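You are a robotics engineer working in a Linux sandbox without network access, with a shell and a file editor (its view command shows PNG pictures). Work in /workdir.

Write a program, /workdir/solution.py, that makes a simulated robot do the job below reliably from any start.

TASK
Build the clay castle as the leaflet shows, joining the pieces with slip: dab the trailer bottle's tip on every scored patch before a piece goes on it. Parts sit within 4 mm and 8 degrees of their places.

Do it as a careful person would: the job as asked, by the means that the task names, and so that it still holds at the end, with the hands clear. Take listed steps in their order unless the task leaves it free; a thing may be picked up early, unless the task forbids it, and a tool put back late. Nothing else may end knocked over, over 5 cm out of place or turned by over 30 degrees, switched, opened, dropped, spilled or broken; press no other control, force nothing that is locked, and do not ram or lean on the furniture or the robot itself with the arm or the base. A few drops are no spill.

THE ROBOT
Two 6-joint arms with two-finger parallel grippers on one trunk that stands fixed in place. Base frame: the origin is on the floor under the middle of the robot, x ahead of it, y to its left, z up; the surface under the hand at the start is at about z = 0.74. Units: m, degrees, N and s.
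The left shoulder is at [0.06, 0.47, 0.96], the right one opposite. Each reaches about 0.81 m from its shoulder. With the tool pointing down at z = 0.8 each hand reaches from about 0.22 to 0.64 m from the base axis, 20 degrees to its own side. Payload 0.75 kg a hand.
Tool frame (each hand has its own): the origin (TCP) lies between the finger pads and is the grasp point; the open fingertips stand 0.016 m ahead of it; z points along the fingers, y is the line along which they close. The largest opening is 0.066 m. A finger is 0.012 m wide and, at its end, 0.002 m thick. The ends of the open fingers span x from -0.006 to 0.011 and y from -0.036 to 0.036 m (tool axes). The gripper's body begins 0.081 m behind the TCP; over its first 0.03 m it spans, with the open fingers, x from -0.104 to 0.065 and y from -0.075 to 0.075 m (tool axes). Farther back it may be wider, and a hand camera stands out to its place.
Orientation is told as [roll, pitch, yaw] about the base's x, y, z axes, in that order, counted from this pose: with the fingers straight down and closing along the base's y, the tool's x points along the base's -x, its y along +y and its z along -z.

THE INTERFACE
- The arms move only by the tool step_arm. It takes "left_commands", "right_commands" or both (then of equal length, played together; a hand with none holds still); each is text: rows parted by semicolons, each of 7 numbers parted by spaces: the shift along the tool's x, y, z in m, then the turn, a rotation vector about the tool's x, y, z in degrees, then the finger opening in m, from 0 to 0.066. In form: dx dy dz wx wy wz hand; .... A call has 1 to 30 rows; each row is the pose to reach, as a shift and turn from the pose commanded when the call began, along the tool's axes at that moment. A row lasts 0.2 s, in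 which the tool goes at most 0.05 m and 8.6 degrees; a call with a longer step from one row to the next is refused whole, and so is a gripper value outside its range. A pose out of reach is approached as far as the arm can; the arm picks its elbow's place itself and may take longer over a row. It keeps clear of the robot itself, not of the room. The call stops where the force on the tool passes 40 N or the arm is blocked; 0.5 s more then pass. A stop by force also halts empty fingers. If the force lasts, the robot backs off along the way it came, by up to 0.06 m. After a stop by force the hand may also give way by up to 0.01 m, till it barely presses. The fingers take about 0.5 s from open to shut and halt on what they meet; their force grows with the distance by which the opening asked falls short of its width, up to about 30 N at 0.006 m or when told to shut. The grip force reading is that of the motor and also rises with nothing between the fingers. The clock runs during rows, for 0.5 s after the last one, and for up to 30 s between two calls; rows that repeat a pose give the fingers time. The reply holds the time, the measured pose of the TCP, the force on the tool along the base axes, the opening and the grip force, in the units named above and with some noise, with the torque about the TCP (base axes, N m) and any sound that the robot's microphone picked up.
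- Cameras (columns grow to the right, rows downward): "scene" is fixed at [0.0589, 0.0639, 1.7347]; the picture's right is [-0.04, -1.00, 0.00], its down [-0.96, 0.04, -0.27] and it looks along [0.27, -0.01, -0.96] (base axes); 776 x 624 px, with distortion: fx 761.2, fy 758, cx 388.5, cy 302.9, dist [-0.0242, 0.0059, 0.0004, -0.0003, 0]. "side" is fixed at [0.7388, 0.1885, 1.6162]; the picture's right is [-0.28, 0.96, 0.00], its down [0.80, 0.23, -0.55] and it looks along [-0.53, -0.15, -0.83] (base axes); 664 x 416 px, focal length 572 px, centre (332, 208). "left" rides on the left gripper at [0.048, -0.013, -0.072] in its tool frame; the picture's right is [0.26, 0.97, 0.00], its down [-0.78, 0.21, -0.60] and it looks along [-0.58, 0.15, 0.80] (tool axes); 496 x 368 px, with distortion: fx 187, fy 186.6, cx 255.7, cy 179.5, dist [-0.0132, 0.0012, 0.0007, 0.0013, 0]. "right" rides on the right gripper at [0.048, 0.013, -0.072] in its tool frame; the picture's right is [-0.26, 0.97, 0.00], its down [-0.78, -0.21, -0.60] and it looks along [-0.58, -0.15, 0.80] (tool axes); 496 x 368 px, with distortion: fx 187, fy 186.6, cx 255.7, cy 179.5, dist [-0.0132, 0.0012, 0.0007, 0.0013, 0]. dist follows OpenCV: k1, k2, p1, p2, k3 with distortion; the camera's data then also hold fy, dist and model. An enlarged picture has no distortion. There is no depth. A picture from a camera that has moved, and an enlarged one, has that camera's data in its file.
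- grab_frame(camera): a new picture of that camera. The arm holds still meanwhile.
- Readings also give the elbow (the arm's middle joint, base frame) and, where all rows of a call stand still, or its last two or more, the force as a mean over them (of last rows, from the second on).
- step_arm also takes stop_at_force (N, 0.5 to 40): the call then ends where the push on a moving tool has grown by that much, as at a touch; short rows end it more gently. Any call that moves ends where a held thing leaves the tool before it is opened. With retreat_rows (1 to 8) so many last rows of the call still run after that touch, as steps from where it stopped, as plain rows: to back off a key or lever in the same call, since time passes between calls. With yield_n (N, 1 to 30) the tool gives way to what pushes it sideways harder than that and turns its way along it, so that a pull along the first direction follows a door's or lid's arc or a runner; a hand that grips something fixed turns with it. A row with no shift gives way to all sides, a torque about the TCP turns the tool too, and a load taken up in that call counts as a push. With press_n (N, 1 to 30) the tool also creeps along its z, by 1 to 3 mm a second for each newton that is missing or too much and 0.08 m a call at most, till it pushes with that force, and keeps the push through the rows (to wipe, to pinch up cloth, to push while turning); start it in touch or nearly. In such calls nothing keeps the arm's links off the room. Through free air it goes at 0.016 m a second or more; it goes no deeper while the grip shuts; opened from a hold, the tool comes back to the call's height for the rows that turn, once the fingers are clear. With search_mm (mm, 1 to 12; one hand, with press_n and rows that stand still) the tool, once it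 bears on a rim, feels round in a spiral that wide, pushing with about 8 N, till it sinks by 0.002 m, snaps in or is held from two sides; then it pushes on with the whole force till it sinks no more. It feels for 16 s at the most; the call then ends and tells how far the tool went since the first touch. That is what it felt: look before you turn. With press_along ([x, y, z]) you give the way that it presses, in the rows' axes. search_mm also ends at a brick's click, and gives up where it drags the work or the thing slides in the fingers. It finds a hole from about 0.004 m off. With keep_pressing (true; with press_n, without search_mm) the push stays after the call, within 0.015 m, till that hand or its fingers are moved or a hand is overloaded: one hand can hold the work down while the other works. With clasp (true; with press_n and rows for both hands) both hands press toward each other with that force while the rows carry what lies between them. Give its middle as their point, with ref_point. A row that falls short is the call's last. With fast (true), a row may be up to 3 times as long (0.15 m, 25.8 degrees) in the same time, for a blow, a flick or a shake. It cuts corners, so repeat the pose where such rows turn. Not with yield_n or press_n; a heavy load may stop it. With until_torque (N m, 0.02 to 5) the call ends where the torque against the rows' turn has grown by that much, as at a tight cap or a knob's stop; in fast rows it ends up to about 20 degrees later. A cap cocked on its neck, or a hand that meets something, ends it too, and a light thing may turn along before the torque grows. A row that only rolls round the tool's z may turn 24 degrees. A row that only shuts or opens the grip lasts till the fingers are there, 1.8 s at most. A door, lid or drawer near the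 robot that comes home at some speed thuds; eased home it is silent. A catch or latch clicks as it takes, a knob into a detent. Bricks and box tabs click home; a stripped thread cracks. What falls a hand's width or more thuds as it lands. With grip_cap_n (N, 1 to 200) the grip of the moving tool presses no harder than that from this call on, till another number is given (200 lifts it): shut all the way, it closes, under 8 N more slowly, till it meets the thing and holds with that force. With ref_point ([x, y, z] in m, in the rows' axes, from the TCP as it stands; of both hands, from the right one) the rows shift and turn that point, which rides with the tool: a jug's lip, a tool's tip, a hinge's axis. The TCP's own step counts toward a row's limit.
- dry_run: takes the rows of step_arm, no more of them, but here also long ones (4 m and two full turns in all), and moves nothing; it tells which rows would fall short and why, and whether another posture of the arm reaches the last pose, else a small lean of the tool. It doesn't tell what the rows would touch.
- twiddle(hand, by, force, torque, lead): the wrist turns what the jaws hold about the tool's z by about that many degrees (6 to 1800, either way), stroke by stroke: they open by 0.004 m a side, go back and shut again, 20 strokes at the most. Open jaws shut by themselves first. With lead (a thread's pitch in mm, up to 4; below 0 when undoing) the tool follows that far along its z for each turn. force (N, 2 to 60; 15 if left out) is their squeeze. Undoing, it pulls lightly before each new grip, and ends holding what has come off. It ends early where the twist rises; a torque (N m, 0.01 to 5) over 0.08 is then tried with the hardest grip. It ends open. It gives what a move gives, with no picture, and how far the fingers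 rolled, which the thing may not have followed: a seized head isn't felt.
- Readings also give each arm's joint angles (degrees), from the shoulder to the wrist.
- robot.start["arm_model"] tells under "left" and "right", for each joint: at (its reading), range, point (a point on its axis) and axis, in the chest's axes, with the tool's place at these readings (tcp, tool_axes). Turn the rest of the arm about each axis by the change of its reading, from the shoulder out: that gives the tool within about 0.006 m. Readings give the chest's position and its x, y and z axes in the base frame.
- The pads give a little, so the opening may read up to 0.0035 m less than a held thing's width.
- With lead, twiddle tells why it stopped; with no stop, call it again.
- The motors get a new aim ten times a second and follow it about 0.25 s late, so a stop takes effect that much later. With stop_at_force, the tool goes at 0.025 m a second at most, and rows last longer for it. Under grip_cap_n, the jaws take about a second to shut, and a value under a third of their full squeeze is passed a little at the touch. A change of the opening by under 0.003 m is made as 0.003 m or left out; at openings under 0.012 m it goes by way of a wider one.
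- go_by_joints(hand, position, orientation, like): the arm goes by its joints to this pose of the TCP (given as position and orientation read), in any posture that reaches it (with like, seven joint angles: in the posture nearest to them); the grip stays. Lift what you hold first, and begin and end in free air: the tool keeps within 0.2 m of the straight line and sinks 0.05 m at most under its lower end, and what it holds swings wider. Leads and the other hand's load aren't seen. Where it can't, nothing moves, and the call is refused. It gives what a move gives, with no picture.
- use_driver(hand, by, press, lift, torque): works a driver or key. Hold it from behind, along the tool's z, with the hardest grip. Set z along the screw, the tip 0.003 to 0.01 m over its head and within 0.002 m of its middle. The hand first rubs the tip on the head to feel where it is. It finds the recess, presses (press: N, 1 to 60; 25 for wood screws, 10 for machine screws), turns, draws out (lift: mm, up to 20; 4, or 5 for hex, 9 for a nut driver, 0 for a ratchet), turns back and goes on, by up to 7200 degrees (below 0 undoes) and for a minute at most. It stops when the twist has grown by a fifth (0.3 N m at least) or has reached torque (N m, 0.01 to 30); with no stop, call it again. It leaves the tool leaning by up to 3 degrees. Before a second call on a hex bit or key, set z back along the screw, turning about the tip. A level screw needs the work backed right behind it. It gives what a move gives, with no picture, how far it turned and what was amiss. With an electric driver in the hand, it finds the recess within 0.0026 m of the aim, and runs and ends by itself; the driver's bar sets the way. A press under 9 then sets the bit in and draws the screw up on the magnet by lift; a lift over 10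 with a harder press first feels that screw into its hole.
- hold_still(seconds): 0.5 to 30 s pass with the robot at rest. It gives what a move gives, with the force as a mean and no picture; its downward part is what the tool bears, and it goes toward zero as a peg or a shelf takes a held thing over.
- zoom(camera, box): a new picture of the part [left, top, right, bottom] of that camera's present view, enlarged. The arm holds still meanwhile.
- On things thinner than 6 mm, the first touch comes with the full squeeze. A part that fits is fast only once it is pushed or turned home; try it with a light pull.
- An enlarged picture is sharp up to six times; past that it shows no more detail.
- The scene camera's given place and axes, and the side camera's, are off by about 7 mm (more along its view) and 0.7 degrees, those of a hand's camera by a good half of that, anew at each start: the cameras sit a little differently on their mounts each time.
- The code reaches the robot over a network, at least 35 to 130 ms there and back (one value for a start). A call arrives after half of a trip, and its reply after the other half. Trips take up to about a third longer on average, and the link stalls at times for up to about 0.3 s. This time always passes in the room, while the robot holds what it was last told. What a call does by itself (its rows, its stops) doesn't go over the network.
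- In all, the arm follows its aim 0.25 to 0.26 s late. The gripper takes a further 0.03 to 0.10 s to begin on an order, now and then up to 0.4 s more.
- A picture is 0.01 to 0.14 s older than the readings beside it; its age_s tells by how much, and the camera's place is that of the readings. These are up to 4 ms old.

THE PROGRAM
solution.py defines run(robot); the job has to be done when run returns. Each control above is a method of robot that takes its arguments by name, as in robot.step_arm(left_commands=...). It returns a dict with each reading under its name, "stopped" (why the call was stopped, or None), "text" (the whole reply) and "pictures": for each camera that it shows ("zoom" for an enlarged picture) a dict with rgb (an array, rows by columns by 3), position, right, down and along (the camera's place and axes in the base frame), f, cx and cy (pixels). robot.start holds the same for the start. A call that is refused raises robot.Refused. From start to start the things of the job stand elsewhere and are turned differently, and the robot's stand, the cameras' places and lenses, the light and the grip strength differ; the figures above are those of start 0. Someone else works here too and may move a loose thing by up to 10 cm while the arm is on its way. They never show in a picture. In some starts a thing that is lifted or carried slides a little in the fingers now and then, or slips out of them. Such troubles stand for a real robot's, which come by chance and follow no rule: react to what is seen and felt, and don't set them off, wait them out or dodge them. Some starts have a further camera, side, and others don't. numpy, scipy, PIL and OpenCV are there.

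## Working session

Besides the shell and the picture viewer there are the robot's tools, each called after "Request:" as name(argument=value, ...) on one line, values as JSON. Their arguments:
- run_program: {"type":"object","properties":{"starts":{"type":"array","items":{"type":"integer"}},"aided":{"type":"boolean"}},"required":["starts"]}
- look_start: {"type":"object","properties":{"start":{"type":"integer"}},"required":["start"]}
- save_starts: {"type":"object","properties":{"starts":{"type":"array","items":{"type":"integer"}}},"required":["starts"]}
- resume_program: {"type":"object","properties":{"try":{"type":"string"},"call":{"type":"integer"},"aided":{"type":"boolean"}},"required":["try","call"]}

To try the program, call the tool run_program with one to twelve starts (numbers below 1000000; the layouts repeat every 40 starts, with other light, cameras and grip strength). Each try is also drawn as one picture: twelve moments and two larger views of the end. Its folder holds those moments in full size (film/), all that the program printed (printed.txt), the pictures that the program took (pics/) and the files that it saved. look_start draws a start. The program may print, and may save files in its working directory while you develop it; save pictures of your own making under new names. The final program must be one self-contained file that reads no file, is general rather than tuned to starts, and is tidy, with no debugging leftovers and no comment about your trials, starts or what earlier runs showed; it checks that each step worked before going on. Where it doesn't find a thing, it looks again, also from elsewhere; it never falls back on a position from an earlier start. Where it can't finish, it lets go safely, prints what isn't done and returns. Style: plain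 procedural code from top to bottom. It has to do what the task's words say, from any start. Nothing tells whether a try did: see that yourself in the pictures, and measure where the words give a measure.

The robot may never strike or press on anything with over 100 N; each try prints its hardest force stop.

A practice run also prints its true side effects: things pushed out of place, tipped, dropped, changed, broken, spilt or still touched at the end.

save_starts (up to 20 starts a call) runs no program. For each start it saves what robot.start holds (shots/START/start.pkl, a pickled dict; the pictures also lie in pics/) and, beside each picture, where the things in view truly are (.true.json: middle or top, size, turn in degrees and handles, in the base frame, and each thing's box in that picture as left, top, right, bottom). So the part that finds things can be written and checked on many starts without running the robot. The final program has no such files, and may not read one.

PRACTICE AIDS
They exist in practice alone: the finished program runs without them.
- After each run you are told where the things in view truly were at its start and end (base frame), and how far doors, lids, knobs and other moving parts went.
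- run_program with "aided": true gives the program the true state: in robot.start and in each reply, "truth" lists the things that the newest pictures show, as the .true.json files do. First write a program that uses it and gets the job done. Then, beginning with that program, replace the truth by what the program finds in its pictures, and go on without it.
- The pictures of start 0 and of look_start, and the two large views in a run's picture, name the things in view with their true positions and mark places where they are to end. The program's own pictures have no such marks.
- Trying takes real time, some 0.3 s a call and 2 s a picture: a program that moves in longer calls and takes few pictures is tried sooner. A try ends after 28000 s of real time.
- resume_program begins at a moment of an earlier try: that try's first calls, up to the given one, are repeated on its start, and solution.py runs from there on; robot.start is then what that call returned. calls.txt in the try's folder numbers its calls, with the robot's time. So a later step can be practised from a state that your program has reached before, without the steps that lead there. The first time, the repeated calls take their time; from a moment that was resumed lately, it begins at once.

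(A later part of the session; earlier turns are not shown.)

```bash
cd /workdir && cat dev/p8_locate.py dev/p9_route.py
```

```text
# ---------------------------------------------------------------- finding the things

IN_STAND = pose(None, (0, 0, 12 * MM))


def board_grid(xs, ys, zs):
    return apply(WORLD.board.T, np.array(list(itertools.product(xs, ys, zs))))


def plan_of(picture, tiles):
    centre = WORLD.board.T[:2, 3]
    plan = plan_view(picture.T[:3, 3], centre - [0.2, 0.42], centre + [0.32, 0.56], FINE)
    paint(plan, picture)
    whole = plan.rgb.copy()
    for tile in tiles:
        paint(plan, tile, whole)
    return plan


def scene_plan():
    """A plan of the table from enlarged scene pictures, set right by the board's outline."""
    for arm in WORLD.arms:
        park(arm)
    picture = view_of(WORLD.robot.grab_frame(camera="scene")["pictures"]["scene"])
    first = WORLD.leaflet is None
    if first:
        WORLD.board = find_board(picture)
    board = WORLD.board
    area = board_grid(np.arange(-0.5, 0.381, 0.02), np.arange(-0.14, 0.201, 0.02), [0.02])
    plan = plan_of(picture, [view_of(WORLD.robot.zoom(camera="scene", box=box)["pictures"]["zoom"])
                             for box in tile_boxes(picture, area)])
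    for share in (1, 0.5):
        match = fit(plan, [board], [freedom(None, share * spread([2, 2, 10], [0.6, 0.6, 0.5]), middle_of(board))],
                    [PLATFORM], step=5)
    if match < 0.3:
        raise Trouble("the board is not seen")
    if first:
        leaflet = WORLD.leaflet = body("leaflet", board.T @ pose(None, (0.025, 0.1535, 0)))
        fit(cropped(plan, middle_of(leaflet), 0.35, 1.5 * MM), [leaflet],
            [freedom([leaflet], spread([6, 15, 0], [0, 0, 1.5]), leaflet.T[:3, 3].copy())])
        WORLD.fixtures += [board, leaflet]
    return plan


def hand_plan(arm, along):
    """A plan of one part of the board from a hand's camera."""
    use_arm(arm)
    point = apply(WORLD.board.T, [along, 0.02, 0.01])
    go_view(arm, point, 0.28, UP)
    return plan_of(look(arm, [], point[None], 0.8), [])


def outline_kind(thing):
    return "window wall" if thing.kind in LONG_WALLS else thing.kind


def take_over(thing, found, survey):
    """A lost thing is this one that was found."""
    T = found.T
    if thing is WORLD.floor and thing.shape.height > 0.02:
        T = max(T, T @ pose(rot_z(np.pi)), key=lambda A: A[:3, 0] @ thing.T[:3, 0])
    thing.T, thing.lost, thing.rivals = T, False, found.rivals
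    thing.sure = thing.flat = found.flat and off_board(WORLD.board, middle_of(thing)) < -0.012 and (
        tilt_of(T) < 5 * DEG or thing.kind == "turret")
    if among(thing, WORLD.pieces):
        give_variants(thing)
        if thing.flat:
            weigh(survey.fine, thing, survey.things)
    elif thing is not WORLD.bottle:
        thing.sure = thing.flat = True


def locate(plan, check):
    """Search a plan for the lost things; with check, first see whether the others are still in their places."""
    survey, stand, bottle = prepare_survey(plan, WORLD.board, WORLD.leaflet), WORLD.stand, WORLD.bottle
    for thing in present():
        trial = body(thing.kind, thing.T)
        survey.things, accepted = without(present(), thing), survey.things
        judge(survey, trial, loose_spread(thing, 1.0))
        survey.things = accepted
        thing.lost = check and trial.score < 0.95 and (trial.seen > 30 or thing is not bottle)
        if not thing.lost:
            if check and thing.flat and miss_of(trial.T, thing.T)[0] > 4 * MM:
                thing.T = trial.T
            accept(survey, thing)
    bottle.lost = bottle.lost or (stand.lost and among(bottle, present()))
    lost = [t for t in without(WORLD.things, bottle) if t.lost]
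    kinds = ["bottle in stand" if t is stand and bottle.lost else outline_kind(t) for t in lost]
    for found in detect(survey, kinds) if lost else ():
        take_over(next(t for t, kind in zip(lost, kinds) if t.lost and kind == found.kind), found, survey)
    if stand.lost:
        grid = project(survey.coarse, board_grid(np.arange(-0.36, 0.4, 0.05), np.arange(-0.1, 0.16, 0.05), [0.04]))
        for found in detect(survey, ["stand"], [(pixel, 1.0) for pixel in grid]):
            take_over(stand, found, survey)
    if bottle.lost and not stand.lost:
        home = body("bottle", stand.T @ IN_STAND)
        survey.things = [t for t in survey.things if "stand" not in t.kind] + [stand]
        judge(survey, home, spread([1, 1, 2], [2, 2, 0]))
        elsewhere = detect(survey, ["bottle"]) if home.match < 0.5 else []
        if elsewhere:
            take_over(bottle, elsewhere[0], survey)
        elif home.match > 0.3:
            bottle.T, bottle.lost, bottle.flat, bottle.sure = stand.T @ IN_STAND, False, False, True
    tell_long_walls_apart()


def find_things():
    """Look over the table with the scene camera, and with the hands for what that does not show."""
    locate(scene_plan(), True)
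    left, right = WORLD.arms
    for arm, along in ((left, -0.2), (left, -0.38), (right, 0.0), (right, 0.24)):
        if any(t.lost for t in WORLD.things) and arm.held is None and not WORLD.floor.lost:
            locate(hand_plan(arm, along), False)
    for thing in WORLD.things:
        thing.missed = False


def bottle_is_home():
    return np.linalg.norm((inverse(WORLD.stand.T @ IN_STAND) @ WORLD.bottle.T)[:3, 3]) < 15 * MM


def aligned(T, piece):
    """Of the poses that have the same outline as T, the one turned least from the piece's."""
    turns = [v.turn for v in piece.variants] or [np.eye(4)]
    return max((T @ turn @ like for turn in turns for like in likes_of(piece.shape)),
               key=lambda A: np.trace(A[:3, :3].T @ piece.T[:3, :3]))


def telling_side(piece, sides_seen):
    """The direction from which a look would tell most about a piece."""
    faces = [(piece.T @ v.turn)[:3, 2] for v in piece.variants if v.odds > piece.variants[0].odds - 2.01]
    if "wall" in piece.kind:
        faces = [piece.T[:3, 1], -piece.T[:3, 1]]
    home = shoulder_of(nearest_arm(middle_of(piece))) - middle_of(piece)
    sides = [np.array([0.7 * np.cos(a), 0.7 * np.sin(a), 0.71]) for a in np.arange(16) * np.pi / 8]
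    return max(sides, key=lambda side: sum(np.clip(face @ side, 0, 0.6) for face in faces) * (not piece.known)
               + 0.5 * home @ side - 2 * sum(max(side @ seen - 0.55, 0) for seen in sides_seen))


def refute(piece):
    piece.lost = True
    WORLD.refuted.append((outline_kind(piece), middle_of(piece)))


def inspect(piece):
    """Look at a piece from several sides till two looks agree on its pose and it is clear which way up it is."""
    arm = nearest_arm(middle_of(piece))
    sides_seen, last = [], None
    while not (piece.sure and (piece.known or not piece.variants)):
        if len(sides_seen) == (3 if last is None else 6):
            if piece.sure:
                piece.known = True
                return
            refute(piece)
            raise Trouble(f"the {piece.kind} is not where it seemed to lie")
        use_arm(arm)
        arm.asked = WIDEST
        sides_seen.append(telling_side(piece, sides_seen))
        go_view(arm, middle_of(piece), 0.14 + piece.shape.radius, sides_seen[-1])
        try:
            look(arm, [piece], corners_of(piece), 0.45,
                 [] if piece.sure else [piece.T] + [aligned(T, piece) for T in piece.rivals])
        except Trouble:
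            if piece.sure:
                refute(piece)
                raise
            continue
        if last is not None and not piece.sure:
            last = aligned(last, piece)
            turned = rot_vector(last[:3, :3].T @ piece.T[:3, :3]) * [1, 1, piece.shape.turns > 0]
            piece.sure = (np.linalg.norm(apply(last, piece.shape.middle) - middle_of(piece)) < 6 * MM
                          and np.linalg.norm(turned) < 6 * DEG)
        last = piece.T


# ---------------------------------------------------------------- grasps, and routes by way of the board

# For each kind: the axis along which the fingers close, x and z of the spot that they pinch, how far their
# tips go past it (all in mm), and a cost.
PINCHES = {
    "window wall": [(1, 0, 44, 7, 0), (2, 0, 0, 7, 1)],
    "gate wall": [(1, 0, 46, 7, 0), (2, 22, 0, 7, 1)],
    "short wall": [(1, 0, 49.5, 7, 0), (1, 9, 49.5, 5, 1.5), (1, -9, 49.5, 5, 1.5), (1, 0, 10, 7, 1),
                   (0, 0, 42, 7, 0.2), (0, 0, 28, 7, 0.4), (0, 0, 13, 7, 1)],
    "roof": [(1, 0, 4.5, 7, 0)],
    "turret": [(1, 0, 14, 7, 0), (2, 0, 0, 7, 0.2), (1, 0, 14, -2, 0.5), (2, 0, 0, -2, 0.7)],
    "spire": [(1, 0, 5, 7, 0)],
    "tower": [(1, 0, 52, 7, 0), (1, 0, 36, 7, 0.3), (1, 0, 18, 7, 1.5)],
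    "cone": [(1, 0, 5, 7, 0)],
    "bottle": [(1, 0, 112, 7, 0), (1, 0, 96, 7, 0.2), (1, 0, 82, 7, 0.5)],
}
PADS = np.array([2.65, 0, 11]) * MM
CARRY_COST = 3.0


def grasps_of(kind):
    """Tool poses in the thing's frame, with the fingertips inside its outline; their widths and costs."""
    shape, found = SHAPES[kind], []
    low, high = shape.parts[0].corners.min(0), shape.parts[0].corners.max(0)
    for (axis, x, z, past, cost), sign, angle in itertools.product(PINCHES[kind], (1, -1), range(0, 360, 10)):
        closing = sign * np.eye(3)[axis]
        along = rot_about(closing * angle * DEG) @ np.eye(3)[(axis + 1) % 3]
        across = np.cross(closing, along)
        spot = np.where(closing, (low + high) / 2, np.array([x, 0, z]) * MM)
        room = np.where(along > 0, high - spot, spot - low) - 1.6 * MM - 5 * MM * np.abs(across)
        advance = min([past * MM] + [r / abs(a) for r, a in zip(room, along) if abs(a) > 0.1])
        T = pose(np.c_[across, closing, along], spot + (advance - 16 * MM) * along - PADS[0] * across)
        if (sign > 0 or axis == 2) and advance > -2.5 * MM and gap([body("palm", T)], [body(kind, np.eye(4))]) > 0:
            found.append((T, (high - low)[axis], cost + max(across[2], 0) + (7 * MM - advance) / (15 * MM)))
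    return Record(**dict(zip(("T", "width", "cost"), map(np.array, zip(*found)))))


def way_out(tool):
    """The most upward direction that keeps the open fingers on both sides of a thing."""
    way = UP - tool[2, 1] * tool[:3, 1]
    return way / np.linalg.norm(way)


def corridor(tool, opening, others, rise):
    return min(gap(hand_solids(shifted(tool, h * way_out(tool)), opening), others, 14 * MM)
               for h in np.linspace(0, rise, int(rise / 0.02) + 2))


def crowding(tool, width, others, rise):
    """A cost that grows as the open hand, on its way down, comes near other things or the ground."""
    opening = min(width + 12 * MM, WIDEST)
    near = corridor(tool, opening, others, rise)
    low = gap(hand_solids(tool, opening), [TABLE, WORLD.board], 1 * MM)
    if near < -2 * MM or low < -2.5 * MM:
        return np.inf
    return 3 * (1 - near / (14 * MM)) ** 2 + 4 * max(1.5 - near / MM, 0) + (1 - low / MM) / 2


def roomy_opening(tool, width, others):
    """The opening that leaves most room on both sides of each finger."""
    def room(opening):
        low = gap(hand_solids(tool, opening), [TABLE, WORLD.board], 1 * MM)
        return min(corridor(tool, opening, others, 0.02), (opening - width) / 2) + 2 * low

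    return max((min(width + extra * MM, WIDEST) for extra in (9, 13, 18, 24)), key=room)


def hand_costs(arm, tools, rise):
    """The discomfort of many tool poses and of those above them; infinite where the palm would meet the board."""
    cost = np.full(tools.shape[:-2], np.inf)
    chosen = (tools[..., 2, 2] < -0.45) & (np.abs(tools[..., 2, 1]) < 0.65)
    some = tools[chosen]
    clear = (some[:, 2, :3] @ SHAPES["palm"].corners.T).min(1) + some[:, 2, 3] - BOARD_Z
    low = discomfort(arm, some) + 6 * some[:, 2, 1] ** 2
    low += np.where(clear < -3 * MM, np.inf, np.maximum(1 - clear / (15 * MM), 0))
    some[:, 2, 3] += np.broadcast_to(rise, cost.shape)[chosen] + 12 * MM
    cost[chosen] = np.maximum(low, discomfort(arm, some))
    return cost


def cheapest(cost, extra):
    """The index of the least cost and that cost; the part extra(index) is worked out only for the likely ones."""
    checked = np.zeros(len(cost), bool)
    while cost.min(initial=np.inf) < np.inf and not checked[cost.argmin()]:
        i = cost.argmin()
        cost[i], checked[i] = cost[i] + extra(i), True
    return (cost.argmin(), cost.min()) if len(cost) else (0, np.inf)


def free_places(piece, others, lying):
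    """Poses in which a piece could rest on free parts of the board, with a cost for each."""
    board, shape, cell, corner = WORLD.board, piece.shape, 2 * MM, np.array([-0.4, -0.2])
    taken = np.zeros((200, 400), np.uint8)
    for thing in others:
        for part in thing.shape.parts:
            outline = ((apply(inverse(board.T) @ thing.T, part.corners)[:, :2] - corner) / cell).astype(np.int32)
            cv2.fillConvexPoly(taken, cv2.convexHull(outline), 1)
            cv2.polylines(taken, [cv2.convexHull(outline)], True, 1, 1 + 12 * among(thing, [WORLD.floor, WORLD.stand]))
    room = cv2.distanceTransform(1 - taken, cv2.DIST_L2, 5) * cell
    spots = np.array(list(itertools.product(np.arange(-0.3, 0.301, 0.01), np.arange(-0.1, 0.101, 0.01))))
    zones = np.floor(spots[:, 0] / 0.0751) * 2 + (spots[:, 1] > 0)
    poses, costs = [], []
    for R in [np.eye(3)] + (lying_faces(piece.kind) if lying else []):
        upright = R[2, 2] > 0.9
        for yaw in np.arange(0, 360 / (shape.turns or 360), 15) if upright else np.arange(0, 360, 30):
            turn = rot_z(yaw * DEG) @ R
            dots = (shape.parts[0].dots - shape.middle) @ turn.T
            foot = spots[:, None] + dots[:, :2]
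            column, row = ((foot - corner) / cell).astype(int).transpose(2, 0, 1)
            inland = (board.shape.corners.max(0)[:2] - np.abs(foot)).min((1, 2))
            spare = np.minimum(room[row, column].min(1), 4 * (inland - 4 * MM))
            for zone in np.unique(zones):
                i = np.argmax(np.where(zones == zone, spare, -1))
                if spare[i] > 12 * MM:
                    middle = np.r_[spots[i], BOARD_Z - TABLE_Z - ((shape.corners - shape.middle) @ turn[2]).min()]
                    poses.append(board.T @ pose(turn, middle - turn @ shape.middle))
                    costs.append(2 * max(1 - spare[i] / 0.05, 0) + 0.7 * (not upright))
    return np.array(poses).reshape(-1, 4, 4), np.array(costs)


def cheapest_chain(least):
    """least[state, arm, grasp] is the cost of holding so in state 0 (start), 1 (goal) or on the board.
    Gives the total and the carries as (from, to, arm, grasp)."""
    to_go, from_place = [least[1]], []
    for _ in range(3 if len(least) > 2 else 0):
        from_place.append((least[2:] + to_go[-1]).min((1, 2)) + CARRY_COST)
        to_go.append((least[2:] + from_place[-1][:, None, None]).min(0))
    totals = [(least[0] + cost).min() for cost in to_go]
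    state, carries = 0, []
    for remaining in range(int(np.argmin(totals)), -1, -1):
        arm, grasp = np.unravel_index(np.argmin(least[state] + to_go[remaining]), least.shape[1:])
        target = 2 + np.argmin(least[2:, arm, grasp] + from_place[remaining - 1]) if remaining else 1
        carries.append((state, target, arm, grasp))
        state = target
    return min(totals), carries


def askew(tools, angle):
    """Tool poses turned about the upright line through their pads: the closing fingers then turn the thing."""
    turned = pose(rot_z(angle)) @ tools
    turned[..., :3, 3] = tools[..., :3, 3] + (tools[..., :3, :3] - turned[..., :3, :3]) @ PADS
    return turned


def chain_through(piece, goals, goal_costs, places, place_costs, rise, others):
    """The first carry of the cheapest chain from where the piece is, by way of these places, to one of the goals."""
    grasps, likes = grasps_of(piece.kind), likes_of(piece.shape)
    skews = np.array([0] if piece.flat and not piece.shape.turns else [0, -14, 14, -27, 27]) * DEG
    poses = np.concatenate([[piece.T] * len(skews), goals, places])
    tools = (poses[:, None] @ likes)[:, :, None] @ grasps.T
    tools[:len(skews)] = [askew(tools[0], skew) for skew in skews]
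    states = np.r_[[0] * len(skews), [1] * len(goals), 2 + np.arange(len(places))]
    extras = np.r_[np.abs(skews) / (6 * DEG), goal_costs, np.asarray(place_costs) / 2]
    spans = np.r_[0.032 * np.abs(np.sin(skews)), np.zeros(len(poses) - len(skews))]
    tools = tools.reshape(-1, len(grasps.T), 4, 4)
    states, extras, spans = (np.repeat(a, len(likes)) for a in (states.astype(int), extras, spans))
    rises, first = np.where(states == 1, rise, 0.04), np.searchsorted(states, np.arange(states[-1] + 2))
    cost = np.stack([hand_costs(arm, tools, rises[:, None]) + grasps.cost / 2 + extras[:, None]
                     for arm in WORLD.arms], 1)
    least, checked = np.minimum.reduceat(cost, first[:-1]), set()

    def best_in(state, arm, grasp):
        return first[state] + cost[first[state]:first[state + 1], arm, grasp].argmin()

    for _ in range(1500):
        total, carries = cheapest_chain(least)
        if total == np.inf:
            break
        holds = {(best_in(state, arm, grasp), grasp) for *ends, arm, grasp in carries for state in ends} - checked
        if not holds:
            _, end, arm, grasp = carries[0]
            start = best_in(0, arm, grasp)
            return Record(arm=WORLD.arms[arm], grasp=inverse(piece.T) @ tools[start, grasp], width=grasps.width[grasp],
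                          span=grasps.width[grasp] + spans[start], cost=total, last=end == 1,
                          place=poses[best_in(end, arm, grasp) // len(likes)])
        for i, grasp in holds:
            cost[i, :, grasp] += crowding(tools[i, grasp], grasps.width[grasp] + spans[i], others, rises[i])
            least[states[i], :, grasp] = cost[first[states[i]]:first[states[i] + 1], :, grasp].min(0)
        checked |= holds
    return None


def route(piece, goals, goal_costs, rise, near):
    """The first carry of the cheapest way to one of the goals, past the near things: straight there, or by new
    grasps on the board. None if there is no way."""
    others = near + [WORLD.leaflet, PLATFORM]
    carry = chain_through(piece, goals, goal_costs, np.zeros((0, 4, 4)), [], rise, others)
    if piece is not WORLD.bottle and (carry is None or carry.cost > CARRY_COST + 1.5):
        places, costs = free_places(piece, near, tilt_of(piece.T) > 40 * DEG)
        carry = chain_through(piece, goals, goal_costs, places, costs, rise, others) or carry
    return carry


def best_place(arm, poses, rise, extras=0.0):
    """The index of the pose that the held thing can best be set down in."""
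    others = present() + [WORLD.leaflet, PLATFORM]
    tools = poses @ inverse(arm.grip)
    cost = hand_costs(arm, tools, rise) + extras + 0.15 * np.nan_to_num(np.abs(joints_for(arm, tools) - arm.q).max(1))
    best, total = cheapest(cost, lambda i: crowding(tools[i], arm.width, others, rise))
    if total == np.inf:
        raise Trouble(f"the {arm.held.kind} cannot be set down there as it is held")
    return best
```

```bash
cd /workdir && sed -n 1,330p dev/pa_build.py
```

```text
# ---------------------------------------------------------------- picking up and setting down

FLOOR_ENDS = np.array([(x, y, 9) for x in (-95, 95) for y in (-30, 0, 30)]) * MM


def clearing_height(piece, tool):
    """How far the fingers must rise from this grasp to be well over the piece."""
    return corners_of(piece)[:, 2].max() - apply(tool, [0, 0, 16 * MM])[2] + 20 * MM


def closed_grip(piece, tool):
    """How a piece sits once the fingers have closed on it from this pose: centred, and flat against the pads."""
    seen = inverse(piece.T) @ tool
    closing, pads = seen[:3, 1], apply(seen, PADS)
    square = closing * (np.abs(closing) == np.abs(closing).max() if piece.shape.turns else np.array([1, 1, 0]))
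    square /= np.linalg.norm(square)
    slide = square * (square @ (piece.shape.middle - pads))
    return inverse(twisted(seen, np.r_[slide, rot_vector(rot_between(closing, square))], pads))


def close_on(arm, piece, width):
    set_fingers(arm, 0)
    if not -5 * MM < arm.opening - width < 3 * MM:
        set_fingers(arm, max(width, arm.opening) + 14 * MM)
        piece.lost = True
        raise Trouble(f"the fingers did not close on the {piece.kind}")
    arm.held, arm.width = piece, width
    arm.grip = arm.first_grip = closed_grip(piece, tool_at(arm))


def pick(piece, carry):
    """Look at the piece from just above, come down around it, close and lift."""
    arm, grasp = carry.arm, carry.grasp
    for thing in present():
        if thing.missed:
            raise Trouble(f"the {thing.kind} seems to have moved")
    use_arm(arm)
    arm.asked = roomy_opening(piece.T @ grasp, carry.span, without(present(), piece) + [WORLD.leaflet, PLATFORM])
    way = way_out(piece.T @ grasp)
    above = min(clearing_height(piece, piece.T @ grasp), 0.06) * way
    variant = piece.variants[:1]
    for _ in range(3):
        approach(arm, shifted(piece.T @ grasp, above))
        look(arm, [piece], corners_of(piece))
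        if variant and variant[0] is not piece.variants[0]:
            raise Trouble(f"the {piece.kind} lies another way up than it seemed")
        distance, angle = miss_of(tool_at(arm), shifted(piece.T @ grasp, above))
        if distance < 4 * MM and angle < 5 * DEG:
            break
    for attempt in range(3):
        settle(arm, joints_for(arm, piece.T @ grasp), way=way)
        miss = tool_at(arm)[:3, 3] - (piece.T @ grasp)[:3, 3]
        if miss @ way > 7 * MM or attempt == 2 and np.linalg.norm(miss) > 4 * MM:
            raise Trouble(f"the fingers did not get around the {piece.kind}")
        if np.linalg.norm(miss - (miss @ way) * way) < 1.3 * MM and abs(miss @ way) < 1.6 * MM:
            break
    close_on(arm, piece, carry.width)
    back_off(arm, (0.085 if piece is WORLD.bottle else 0.03) * way)


def touch_down(arm, tool, before=()):
    """Lower the tool to this pose and on, till what it holds bears lightly. Gives the height where it touched."""
    for depth in np.array([2.5, 4.7, 7.0, 9.5]) * MM:
        short = settle(arm, joints_for(arm, shifted(tool, -depth * UP)), before, touch=True)
        if short > 1.3 * MM:
            return short - depth
        before = ()
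    raise Trouble(f"the {arm.held.kind} met nothing where it should")


def release(arm, place):
    """Stop pressing, open the fingers, and leave the piece level on its place."""
    piece = arm.held
    send(arm, [links(arm, arm.q - expected_lag(arm, arm.q, 0.3 * arm.way))[2]])
    tool = tool_at(arm)
    T = tool @ arm.grip
    piece.T = pose(rot_between(T[:3, :3] @ place[2, :3], UP) @ T[:3, :3], [*T[:2, 3], place[2, 3]])
    piece.flat, piece.sure, piece.rivals = piece is not WORLD.bottle, True, []
    arm.held = None
    set_fingers(arm, roomy_opening(tool, arm.width, without(present(), piece) + [WORLD.leaflet]))


def rise_from(arm, piece):
    tool = tool_at(arm)
    back_off(arm, min(clearing_height(piece, tool), 0.06) * way_out(tool))


def hover_over(arm, anchor, places, rise, aside, extras=0.0):
    """Carry the held thing over the best of these places (in the anchor's frame) and look. Gives that place."""
    for attempt in range(3):
        place = places[best_place(arm, anchor.T @ places, rise, extras)]
        above = rise * UP + anchor.T[:3, :3] @ aside
        if anchor is WORLD.floor and attempt == 0:
            view_castle(arm, shifted(anchor.T @ place @ inverse(arm.grip), above - 0.02 * UP))
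        approach(arm, shifted(anchor.T @ place @ inverse(arm.grip), above))
        look_at_place(arm, anchor, place)
        distance, angle = miss_of(tool_at(arm) @ arm.grip, shifted(anchor.T @ place, above))
        if distance < 3.5 * MM and angle < 5 * DEG:
            break
    return place


def held_corners(arm):
    return apply(tool_at(arm) @ arm.grip, arm.held.shape.corners)


def look_at_place(arm, anchor, place):
    points = [held_corners(arm), apply(anchor.T @ place, arm.held.shape.corners)]
    points += [corners_of(anchor)] * (anchor is not WORLD.board)
    look(arm, [anchor] * (anchor is WORLD.stand), np.vstack(points), 0.55)
    if anchor.missed:
        raise Trouble(f"the {anchor.kind} seems to have moved")


def go_over(arm, tool, spots):
    """Go to a place above this tool pose from which the camera shows the most of these spots of the castle."""
    points, things = apply(WORLD.floor.T, spots), present() + WORLD.fixtures
    shifts = np.array(list(itertools.product(range(-60, 61, 15), range(-60, 61, 15), (25, 50, 80)))) * MM
    tools = np.array([shifted(tool, shift) for shift in shifts])

    def hindrance(i):
        return unseen_from(arm, tools[i], points, things) if gap(with_load(arm, tools[i]), things) > 9 * MM else np.inf

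    best, total = cheapest(np.linalg.norm(shifts, axis=1) / 0.06 + 0.2 * discomfort(arm, tools), hindrance)
    goal = joints_for(arm, tools[best]) if total < np.inf else lifted(arm, joints_for(arm, tool), 0.03)
    drive(arm, way_to(arm, goal) + [(goal, 3), (goal, 1)])


def view_castle(arm, tool):
    """Measure the castle's pose from a place above this tool pose where the floor's rim shows well."""
    go_over(arm, tool, FLOOR_ENDS)
    look(arm, [WORLD.floor], np.vstack([held_corners(arm), corners_of(WORLD.floor)]), 0.55)


def put_down(arm, anchor, places, rise=0.025, extras=0.0):
    """Set the held thing down on the board or in the stand."""
    piece, place = arm.held, hover_over(arm, anchor, places, rise, np.zeros(3), extras)
    tool = anchor.T @ place @ inverse(arm.grip)
    if touch_down(arm, tool, [(joints_for(arm, shifted(tool, 0.5 * rise * UP)), 3)]) > 9 * MM:
        raise Trouble(f"the {arm.held.kind} met something on its way down")
    release(arm, anchor.T @ place)
    rise_from(arm, piece)


def put_away(arm):
    """Free the hand: the bottle goes into its stand, a piece onto the board."""
    piece = arm.held
    if piece is WORLD.bottle:
        likes = likes_of(piece.shape)
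        return put_down(arm, WORLD.stand, IN_STAND @ likes, 0.082, 6 * (1 - likes[:, 0, 0]) ** 0.5)
    places, extras = free_places(piece, present(), True)
    likes = likes_of(piece.shape)
    places = (inverse(WORLD.board.T) @ places[:, None] @ likes).reshape(-1, 4, 4)
    put_down(arm, WORLD.board, places, extras=3 * np.repeat(extras, len(likes)))


def lay_down(arm):
    """The last resort for a thing that sits badly in the fingers: lower it by feel on a free place, and let go."""
    piece = arm.held
    places, costs = free_places(body("cone", np.eye(4)), present(), False)
    tools = np.array([pose(tool_at(arm)[:3, :3], T[:3, 3] + (0.03 + 2 * piece.shape.radius) * UP) for T in places])
    tool = tools[np.argmin(3 * costs + discomfort(arm, tools))] if len(places) else tool_at(arm)
    approach(arm, tool)
    while settle(arm, joints_for(arm, tool), touch=True) < 3 * MM and tool[2, 3] > BOARD_Z + 0.02:
        tool = shifted(tool, -5 * MM * UP)
    piece.lost, arm.held = True, None
    set_fingers(arm, WIDEST)
    back_off(arm, 0.06 * UP)


def free_hand(arm):
    for _ in range(3):
        try:
            return put_away(arm)
        except Trouble:
            if arm.held is None:
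                raise
            back_off(arm, 0.02 * UP)
    lay_down(arm)
    raise Trouble(f"the {arm.name} hand could only lay down what it held")


def move_on_board(piece, carry):
    pick(piece, carry)
    put_down(carry.arm, WORLD.board, inverse(WORLD.board.T) @ carry.place @ likes_of(piece.shape))
    look(carry.arm, [piece], corners_of(piece))


def clear_away(points, works_without):
    """Move the loose piece away that keeps the hand from these points; works_without(pieces) tells which it is."""
    def distance(place):
        return np.linalg.norm((points - place)[:, :2], axis=1).min()

    loose = sorted((t for t in present() if among(t, WORLD.pieces)), key=lambda t: distance(middle_of(t)))
    for count, blocker in enumerate(loose[:6], 1):
        if works_without(loose[:count]):
            inspect(blocker)
            near = without(present(), blocker)
            places, costs = free_places(blocker, near, False)
            costs += [12 * max(1 - distance(T[:3, 3]) / 0.17, 0) for T in places]
            carry = route(blocker, places, costs, 0.04, near) if len(places) else None
            if carry:
                move_on_board(blocker, carry)
            return carry is not None
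    return False


def bring_near(piece, goal, rise, ghosts=()):
    """Set a piece down anew, as often as needed, till one carry takes it to the goal. Gives that carry.

    ghosts stand in for pieces that will be in the castle by then."""
    def route_without(pieces):
        return route(piece, [goal], [0], rise, without(present(), piece, *pieces) + list(ghosts))

    for _ in range(7):
        inspect(piece)
        carry = route_without([])
        if carry is None:
            if not clear_away(np.array([middle_of(piece), goal[:3, 3]]), route_without):
                break
        elif carry.last:
            return carry
        else:
            move_on_board(piece, carry)
    piece.lost = True
    raise Trouble(f"no grasp takes the {piece.kind} to its place")


def join(arm, step):
    """Set the held piece on its place in the castle, look, and set it anew if it stands off."""
    piece, floor = arm.held, WORLD.floor
    place = hover_over(arm, floor, step.place @ likes_of(piece.shape), step.rise, step.aside)

    def tool_for(shift):
        return shifted(floor.T @ place @ inverse(arm.grip), shift)

    beside = joints_for(arm, tool_for(20 * MM * UP + floor.T[:3, :3] @ step.aside))
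    settle(arm, joints_for(arm, tool_for(6 * MM * UP)), [(beside, 1 + int(step.rise / 0.012))])
    look_at_place(arm, floor, place)
    if not stays_wet(step, -10):
        raise Trouble(f"the slip for the {piece.kind} has dried")
    lead, step.tried = np.zeros(3), piece
    for allowed in np.array([1.0, 1.0, 1.1, 1.3, 1.5, 1.8, 2.2, 2.8]) * MM:
        aim = tool_for(lead)
        touch_down(arm, aim)
        lead -= 0.6 * (tool_at(arm)[:3, 3] - aim[:3, 3] + lead) * [1, 1, 0]
        if is_near(piece, tool_at(arm) @ arm.grip, floor.T @ place, allowed):
            release(arm, floor.T @ place)
            if seat_seen(arm, piece) is None or is_near(piece, piece.T, floor.T @ place, allowed + 0.7 * MM):
                rise_from(arm, piece)
                if confirm(arm, step, piece, 3.8 * MM):
                    return
                settle(arm, joints_for(arm, piece.T @ inverse(arm.grip)))
            close_on(arm, piece, arm.width)
    raise Trouble(f"the {piece.kind} does not settle on its place")


def seat_seen(arm, piece, widest=1.0):
    """Look how a piece stands on the castle; None if the picture does not tell."""
    try:
        look(arm, [piece, WORLD.floor], corners_of(piece, WORLD.floor), 0.55, widest=widest)
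    except Trouble:
        return None
    return inverse(WORLD.floor.T) @ piece.T


def is_seated(step, piece, seat, allowed):
    return any(is_near(piece, seat, place, allowed) for place in step.place @ likes_of(piece.shape))


def confirm(arm, step, piece, allowed):
    """Look at a piece that was set on the castle; if it stands in its place, it is part of the castle from now on."""
    floor = WORLD.floor
    before, seat = inverse(floor.T) @ piece.T, seat_seen(arm, piece)
    if seat is None:
        raise Trouble(f"the {piece.kind} is not seen on the castle")
    if miss_of(seat, before)[0] < 2 * MM:
        seat = twisted(seat, 0.35 * twist_between(seat, before), seat[:3, 3])
    if not is_seated(step, piece, seat, allowed):
        return False
    step.seat, step.joined, step.good = seat, WORLD.time, is_seated(step, piece, seat, 4.2 * MM)
    WORLD.things, WORLD.pieces = without(WORLD.things, piece), without(WORLD.pieces, piece)
    shape_castle()
    return True


def joined_steps():
    return [step for step in itertools.chain(*WORLD.rounds) if step.joined]


def shape_castle():
    """The floor's solid takes in the pieces that are joined to it."""
    parts = [convex(apply(step.seat, part.corners) / MM)
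             for step in joined_steps() for part in SHAPES[step.kind].parts]
    WORLD.floor.shape = SHAPES["floor"] = solid(BARE_FLOOR.parts + parts, turns=1)


def measure_castle(arm, side):
    """Look at the whole castle from one side, and measure each piece's seat anew against the floor's rim."""
    floor, steps = WORLD.floor, joined_steps()
    top = apply(floor.T, [0, 0, 0.5 * floor.shape.height])
    go_view(arm, top, 0.15 + 0.5 * floor.shape.height, UP + 0.4 * side * floor.T[:3, 1], apply(floor.T, FLOOR_ENDS))
    view = look(arm, [floor], corners_of(floor), 0.4)
    plate, pieces = body("bare floor", floor.T), [body(step.kind, floor.T @ step.seat) for step in steps]
    freedoms = [freedom([piece], loose_spread(piece, 0.7)) for piece in pieces]
    fit(view, [plate] + pieces, [freedom(None, spread(2, 0.25), top)] + freedoms, [PLATFORM, WORLD.leaflet],
        without(present(), floor), 3, False)
    for step, piece in zip(steps, pieces):
        change = twist_between(step.seat, inverse(floor.T) @ piece.T)
        step.seat = twisted(step.seat, 0.6 * change * (min(plate.firm, piece.match) > 0.45), step.seat[:3, 3])
    shape_castle()


def review(step):
    """After a trouble, see whether the piece that was being set down stands on its patch; then its slip has set."""
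    piece, goal, step.tried = step.tried, WORLD.floor.T @ step.place, None
    if piece.lost or np.linalg.norm(piece.T[:3, 3] - goal[:3, 3]) < 0.02:
        arm, last = nearest_arm(goal[:3, 3]), (piece.T, piece.lost)
        use_arm(arm)
        for turn in (0, 50, -50):
            outward = rot_z(turn * DEG) @ np.where(step.place[:2, 3].any(), np.sign(step.place[:3, 3]), -1) * [1, 1, 0]
            piece.T, piece.lost = WORLD.floor.T @ step.place, False
            go_view(arm, middle_of(piece), 0.17, UP + 0.6 * WORLD.floor.T[:3, :3] @ outward)
            if seat_seen(arm, piece, 2.5) is not None and confirm(arm, step, piece, 8 * MM):
                return
        piece.T, piece.lost = last
```

```bash
cd /workdir && sed -n 331,620p dev/pa_build.py
```

```text
def is_near(piece, T, goal, allowed):
    twist = twist_between(goal, T)
    return (np.linalg.norm(twist[:2]) < allowed and abs(twist[2]) < 4 * MM and np.linalg.norm(twist[3:5]) < 5 * DEG
            and abs(twist[5]) * (piece.shape.turns > 0) < 1.5 * DEG + allowed * 1.2 * DEG / MM)


# ---------------------------------------------------------------- slip

SLIP_LIFE, SETTING_TIME, CARRY_TIME = 210.0, 35.0, 30.0


def dab_spots(patch):
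    x, y, z, half_x, half_y = patch
    if half_x == half_y:
        offsets = [(7 * MM * np.cos(a), 7 * MM * np.sin(a)) for a in np.array([90, 210, 330]) * DEG]
    else:
        reach = 0.75 * max(half_x, half_y)
        offsets = np.outer(np.linspace(-reach, reach, 3 if reach < 0.02 else 5), [half_x > half_y, half_x < half_y])
    return np.array([(x + dx, y + dy, z) for dx, dy in offsets])


def tip_in_view(arm, grip):
    arm.lens.T = arm.mount
    pixel = project(arm.lens, grip[:3, 3])
    return ((pixel > 8) & (pixel < arm.lens.size - 8)).all()


def dab_turn(arm, grip, spots, things):
    """How to hold the bottle at these spots: in reach, clear of the castle, its tip in view. Gives the cost too."""
    leans = [np.eye(3)] + [rot_about(np.array([np.cos(a), np.sin(a), 0]) * tilt * DEG)
                           for tilt in (8, 16, 24, 32, 42) for a in np.arange(12) * np.pi / 6]
    turns = np.array([lean @ rot_z(yaw * DEG) for lean in leans for yaw in range(0, 360, 15)])
    bottles = np.tile(np.eye(4), (len(turns), len(spots), 1, 1))
    bottles[..., :3, :3], bottles[..., :3, 3] = turns[:, None], spots
    tools = bottles @ inverse(grip)
    cost = hand_costs(arm, tools, 0.02).max(1) + (np.arccos(turns[:, 2, 2].clip(-1, 1)) / (28 * DEG)) ** 2
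    cost += 0.2 * np.nan_to_num(np.abs(joints_for(arm, tools[:, 0]) - arm.q).max(1))

    def hindrance(i):
        near = 9 * MM
        for tool, T in zip(tools[i], bottles[i]):
            near = min(gap([body("bottle but its tip", T)], things, near),
                       gap(hand_solids(tool, 0.04), things, near + 3 * MM) - 3 * MM)
            if near < 3 * MM:
                return np.inf
        unseen = hidden(apply(tools[i, 0], arm.mount[:3, 3]), spots + 3 * MM * UP, things, 1 * MM)
        return 4 * (1 - near / (9 * MM)) + 1.5 * unseen.mean()

    best, total = cheapest(cost, hindrance)
    return turns[best], total


def bottle_carry(arm, patches, left_out=()):
    """The grasp of the bottle in its stand that serves these patches best; None if none serves the first."""
    bottle, grasps = WORLD.bottle, grasps_of("bottle")
    things = without(present(), bottle, *left_out) + [WORLD.leaflet, PLATFORM]
    slants = np.arctan2(-grasps.T[:, 2, 0], -grasps.T[:, 2, 2]) / DEG
    likings = grasps.cost + np.abs(slants - 20) / 30 + [1.5 - 1.5 * tip_in_view(arm, inverse(T)) for T in grasps.T]
    best = Record(cost=np.inf)
    for g in sorted(np.flatnonzero((slants > 15) & (slants < 55)), key=lambda g: likings[g]):
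        tools = bottle.T @ likes_of(bottle.shape) @ grasps.T[g]
        like, cost = cheapest(hand_costs(arm, tools, 0.085), lambda i: crowding(tools[i], 0.04, things, 0.085))
        cost = cost / 2 + likings[g]
        for k, spots in enumerate(patches):
            if cost < best.cost:
                trouble = dab_turn(arm, inverse(grasps.T[g]), spots, things)[1]
                cost += max(trouble - 1.5, 0) if trouble < np.inf or k == 0 else 30
        if cost < best.cost:
            best = Record(arm=arm, grasp=inverse(bottle.T) @ tools[like], width=grasps.width[g], span=grasps.width[g],
                          cost=cost)
    return best if best.cost < np.inf else None


def look_at_spots(arm, spots):
    """Look at spots of the castle and at the bottle in the hand."""
    return look(arm, [], np.vstack([apply(WORLD.floor.T, spots), held_corners(arm)]))


def is_bare(view, spot):
    """Whether the score lines still show on a spot of the castle; a drop of slip covers them."""
    grid = np.stack(np.meshgrid(*2 * [np.arange(-16, 17) * 0.4 * MM], [0.7 * MM]), -1)[:, :, 0]
    points, core = apply(WORLD.floor.T, spot + grid), np.s_[11:22, 11:22]
    pixels = project(view, points).astype(np.float32)
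    if ((pixels[core] < 3) | (pixels[core] > view.size - 4)).any() or hidden(
            view.T[:3, 3], points[core].reshape(-1, 3), view.riders, 1.5 * MM).any():
        return False
    light = np.log(cv2.remap(view.rgb, pixels, None, cv2.INTER_CUBIC).mean(2).astype(np.float32) + 10)
    lines = cv2.morphologyEx(cv2.GaussianBlur(light, (0, 0), 0.7), cv2.MORPH_BLACKHAT, np.ones((7, 7), np.uint8))
    return cv2.GaussianBlur(lines, (0, 0), 3.0)[core].min() > 0.06


def dab_patch(arm, spots):
    """Touch these spots of the castle with the bottle's tip till each shows a drop. False if the grip won't do."""
    floor = WORLD.floor
    R, cost = dab_turn(arm, arm.grip, apply(floor.T, spots), present() + [WORLD.leaflet, PLATFORM])
    if cost == np.inf:
        return False
    # A drop leaves the tip just before it touches, while the arm still swings a little about its waist.
    swing = 3 * MM * arm.side * np.cross(UP, floor.T[:3, 3] - shoulder_of(arm))
    spare = len(spots) // 3

    def tool_for(spot, height):
        return pose(R, apply(floor.T, spot) - swing + height * UP) @ inverse(arm.grip)

    view_castle(arm, tool_for(spots[0], 0))
    for attempt in range(3):
        approach(arm, tool_for(spots[0], 8 * MM))
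        if tip_in_view(arm, arm.grip):
            look_at_spots(arm, spots)
        depth, before = (1.2 + attempt) * MM, ()
        for spot in spots:
            short = settle(arm, joints_for(arm, tool_for(spot, -depth)), before, touch=True)
            if short > 8 * MM:
                raise Trouble("the bottle met something on its way down")
            depth -= 0.5 * (short - 1 * MM)
            before = [(joints_for(arm, shifted(tool_at(arm), 9 * MM * UP)), 2)]
        back_off(arm, 15 * MM * UP)
        go_over(arm, tool_for(spots[-1], 0), spots)
        view = look_at_spots(arm, spots)
        spots = np.array([spot for spot in spots if is_bare(view, spot)])
        if len(spots) <= spare * (attempt > 0):
            return True
    raise Trouble("no slip comes onto a patch")


def bring_bottle_home():
    if not bottle_is_home():
        carry = bring_near(WORLD.bottle, WORLD.stand.T @ IN_STAND, 0.082)
        pick(WORLD.bottle, carry)
        put_away(carry.arm)


def dab(patches):
    """Take the bottle, dab these patches, and put it back; with a new grasp where one does not serve for all."""
    bottle, arm = WORLD.bottle, WORLD.arms[1]
    bring_bottle_home()
    for _ in range(len(patches) + 2):
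        spots = [apply(WORLD.floor.T @ patch.under.seat, patch.spots) for patch in patches]
        carry = bottle_carry(arm, spots)
        if carry is None:
            ends = np.array([spots[0][0], middle_of(bottle)])
            if not clear_away(ends, lambda pieces: bottle_carry(arm, spots[:1], pieces)):
                break
            continue
        pick(bottle, carry)
        while patches:
            wait_till(patches[0].under.joined + SETTING_TIME - 10)
            began = WORLD.time
            if not dab_patch(arm, apply(patches[0].under.seat, patches[0].spots)):
                break
            patches.pop(0).dabbed = began + 8
        put_away(arm)
        if not patches:
            return
    raise Trouble("the bottle cannot be brought to a patch")


def wait_till(time):
    while WORLD.time < time:
        take_readings(WORLD.robot.hold_still(seconds=float(np.clip(time - WORLD.time, 0.5, 30))))


# ---------------------------------------------------------------- the job

def leaflet_steps():
    """The steps in the leaflet's order, in rounds that are dabbed together."""
    def step(kind, place, patches, rise=25, aside=(0, 0), yaw=0):
        patches = [Record(under=under, spots=dab_spots(SHAPES[under.kind].scored[i]), dabbed=-np.inf)
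                   for under, i in patches]
        return Record(kind=kind, place=pose(rot_z(yaw * DEG), np.array(place) * MM), patches=patches, rise=rise * MM,
                      aside=np.r_[aside, 0] * MM, tried=None, seat=None, joined=None, good=False)

    floor = Record(kind="floor", seat=np.eye(4), joined=-np.inf)
    back = step("window wall", (0, 22.5, 10), [(floor, 0)])
    sides = [step("short wall", (37 * x, 0, 10), [(floor, i)], 68, (0, -4), 90) for x, i in ((-1, 1), (1, 2))]
    front = step("gate wall", (0, -22.5, 10), [(floor, 3), (floor, 4)], 68, (0, -4))
    roof = step("roof", (0, 0, 65.3), [(back, 0), (front, 0)])
    turret = step("turret", (0, 0, 75.5), [(roof, 0)])
    spire = step("spire", (0, 0, 103.7), [(turret, 0)])
    towers = [step("tower", (68.3 * x, 0, 10), [(floor, i)], 75, (4 * x, 0)) for x, i in ((-1, 5), (1, 6))]
    cones = [step("cone", (68.3 * x, 0, 80.2), [(tower, 0)], 25, (2 * x, 0)) for x, tower in zip((-1, 1), towers)]
    return [[back, *sides, front], [roof], [turret], [spire, *towers], cones]


def stays_wet(step, seconds):
    return all(WORLD.time + seconds - patch.dabbed < SLIP_LIFE for patch in step.patches)


def build_round(steps):
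    """Lay the round's pieces ready, dab their patches, and join as many as the slip stays wet for."""
    if steps[0].tried is not None:
        return review(steps[0])
    for piece in WORLD.pieces:
        if not piece.lost:
            inspect(piece)
    chosen, ghosts = [], []
    for step in steps:
        goal = WORLD.floor.T @ step.place
        free = [t for t in without(WORLD.pieces, *chosen) if t.kind == step.kind and not t.lost]
        if not free:
            raise Trouble(f"a {step.kind} is not found")
        chosen.append(min(free, key=lambda t: np.linalg.norm(t.T[:3, 3] - goal[:3, 3])))
        bring_near(chosen[-1], goal, step.rise, ghosts)
        ghosts.append(body(step.kind, goal))
    if not stays_wet(steps[0], CARRY_TIME):
        dab([patch for k, step in enumerate(steps) if not stays_wet(step, (k + 3) * CARRY_TIME)
             for patch in step.patches])
    for step, piece in zip(steps, chosen):
        if not stays_wet(step, CARRY_TIME):
            return
        carry = bring_near(piece, WORLD.floor.T @ step.place, step.rise)
        pick(piece, carry)
        join(carry.arm, step)
        for side in (-1, 1):
            measure_castle(carry.arm, side)


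def recover():
    """At the start and after a trouble: get the hands out of the work, see where everything is, and free the hands."""
    for arm in WORLD.arms:
        if not arm.parked:
            if arm.held is None and arm.asked == 0:
                arm.asked = 20 * MM
            back_off(arm, (0.085 if arm.held is WORLD.bottle else 0.05) * UP)
    find_things()
    for arm in WORLD.arms:
        if arm.held is not None:
            free_hand(arm)
    for thing in (WORLD.floor, WORLD.stand, WORLD.bottle):
        if thing.lost:
            raise Trouble(f"the {thing.kind} is not found")


def begin(robot):
    WORLD.robot, WORLD.board, WORLD.leaflet = robot, None, None
    WORLD.arms = [new_arm(name, robot.start) for name in ("left", "right")]
    take_readings(robot.start)
    WORLD.things = [body(kind, np.eye(4)) for kind in ("floor", "stand", "bottle", *LONG_WALLS, "roof", "turret",
                                                       "spire", *2 * ["short wall", "tower", "cone"])]
    for thing in WORLD.things:
        thing.lost = True
    WORLD.floor, WORLD.stand, WORLD.bottle, *WORLD.pieces = WORLD.things
    WORLD.fixtures, WORLD.refuted = [TABLE, PLATFORM], []
    WORLD.rounds = leaflet_steps()


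def work():
    """Do what is still to do, from wherever the job stands."""
    for arm in WORLD.arms:
        if arm.looks < 3:
            use_arm(arm)
    for steps in WORLD.rounds:
        while steps[-1].joined is None:
            build_round([step for step in steps if step.joined is None])
    bring_bottle_home()


def finish():
    """Leave the hands empty and clear of the work, let the last join set, and tell what is not done."""
    for arm, _ in itertools.product(WORLD.arms, range(3)):
        try:
            if arm.held is not None:
                free_hand(arm)
            park(arm)
        except (Trouble, WORLD.robot.Refused) as trouble:
            print(f"{WORLD.time:.0f} s: {trouble}")
    steps = list(itertools.chain(*WORLD.rounds))
    wait_till(max(step.joined or 0 for step in steps) + SETTING_TIME)
    for step in steps:
        if not step.good:
            print(f"Not done: a {step.kind} {'sits off its place' if step.joined else 'is not on the castle'}.")
    if WORLD.bottle.lost or not bottle_is_home():
        print("Not done: the bottle is not in its stand.")


def run(robot):
    begin(robot)
    for _ in range(20):
        try:
            recover()
            work()
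            break
        except (Trouble, robot.Refused) as trouble:
            print(f"{WORLD.time:.0f} s: {trouble}")
    finish()
```

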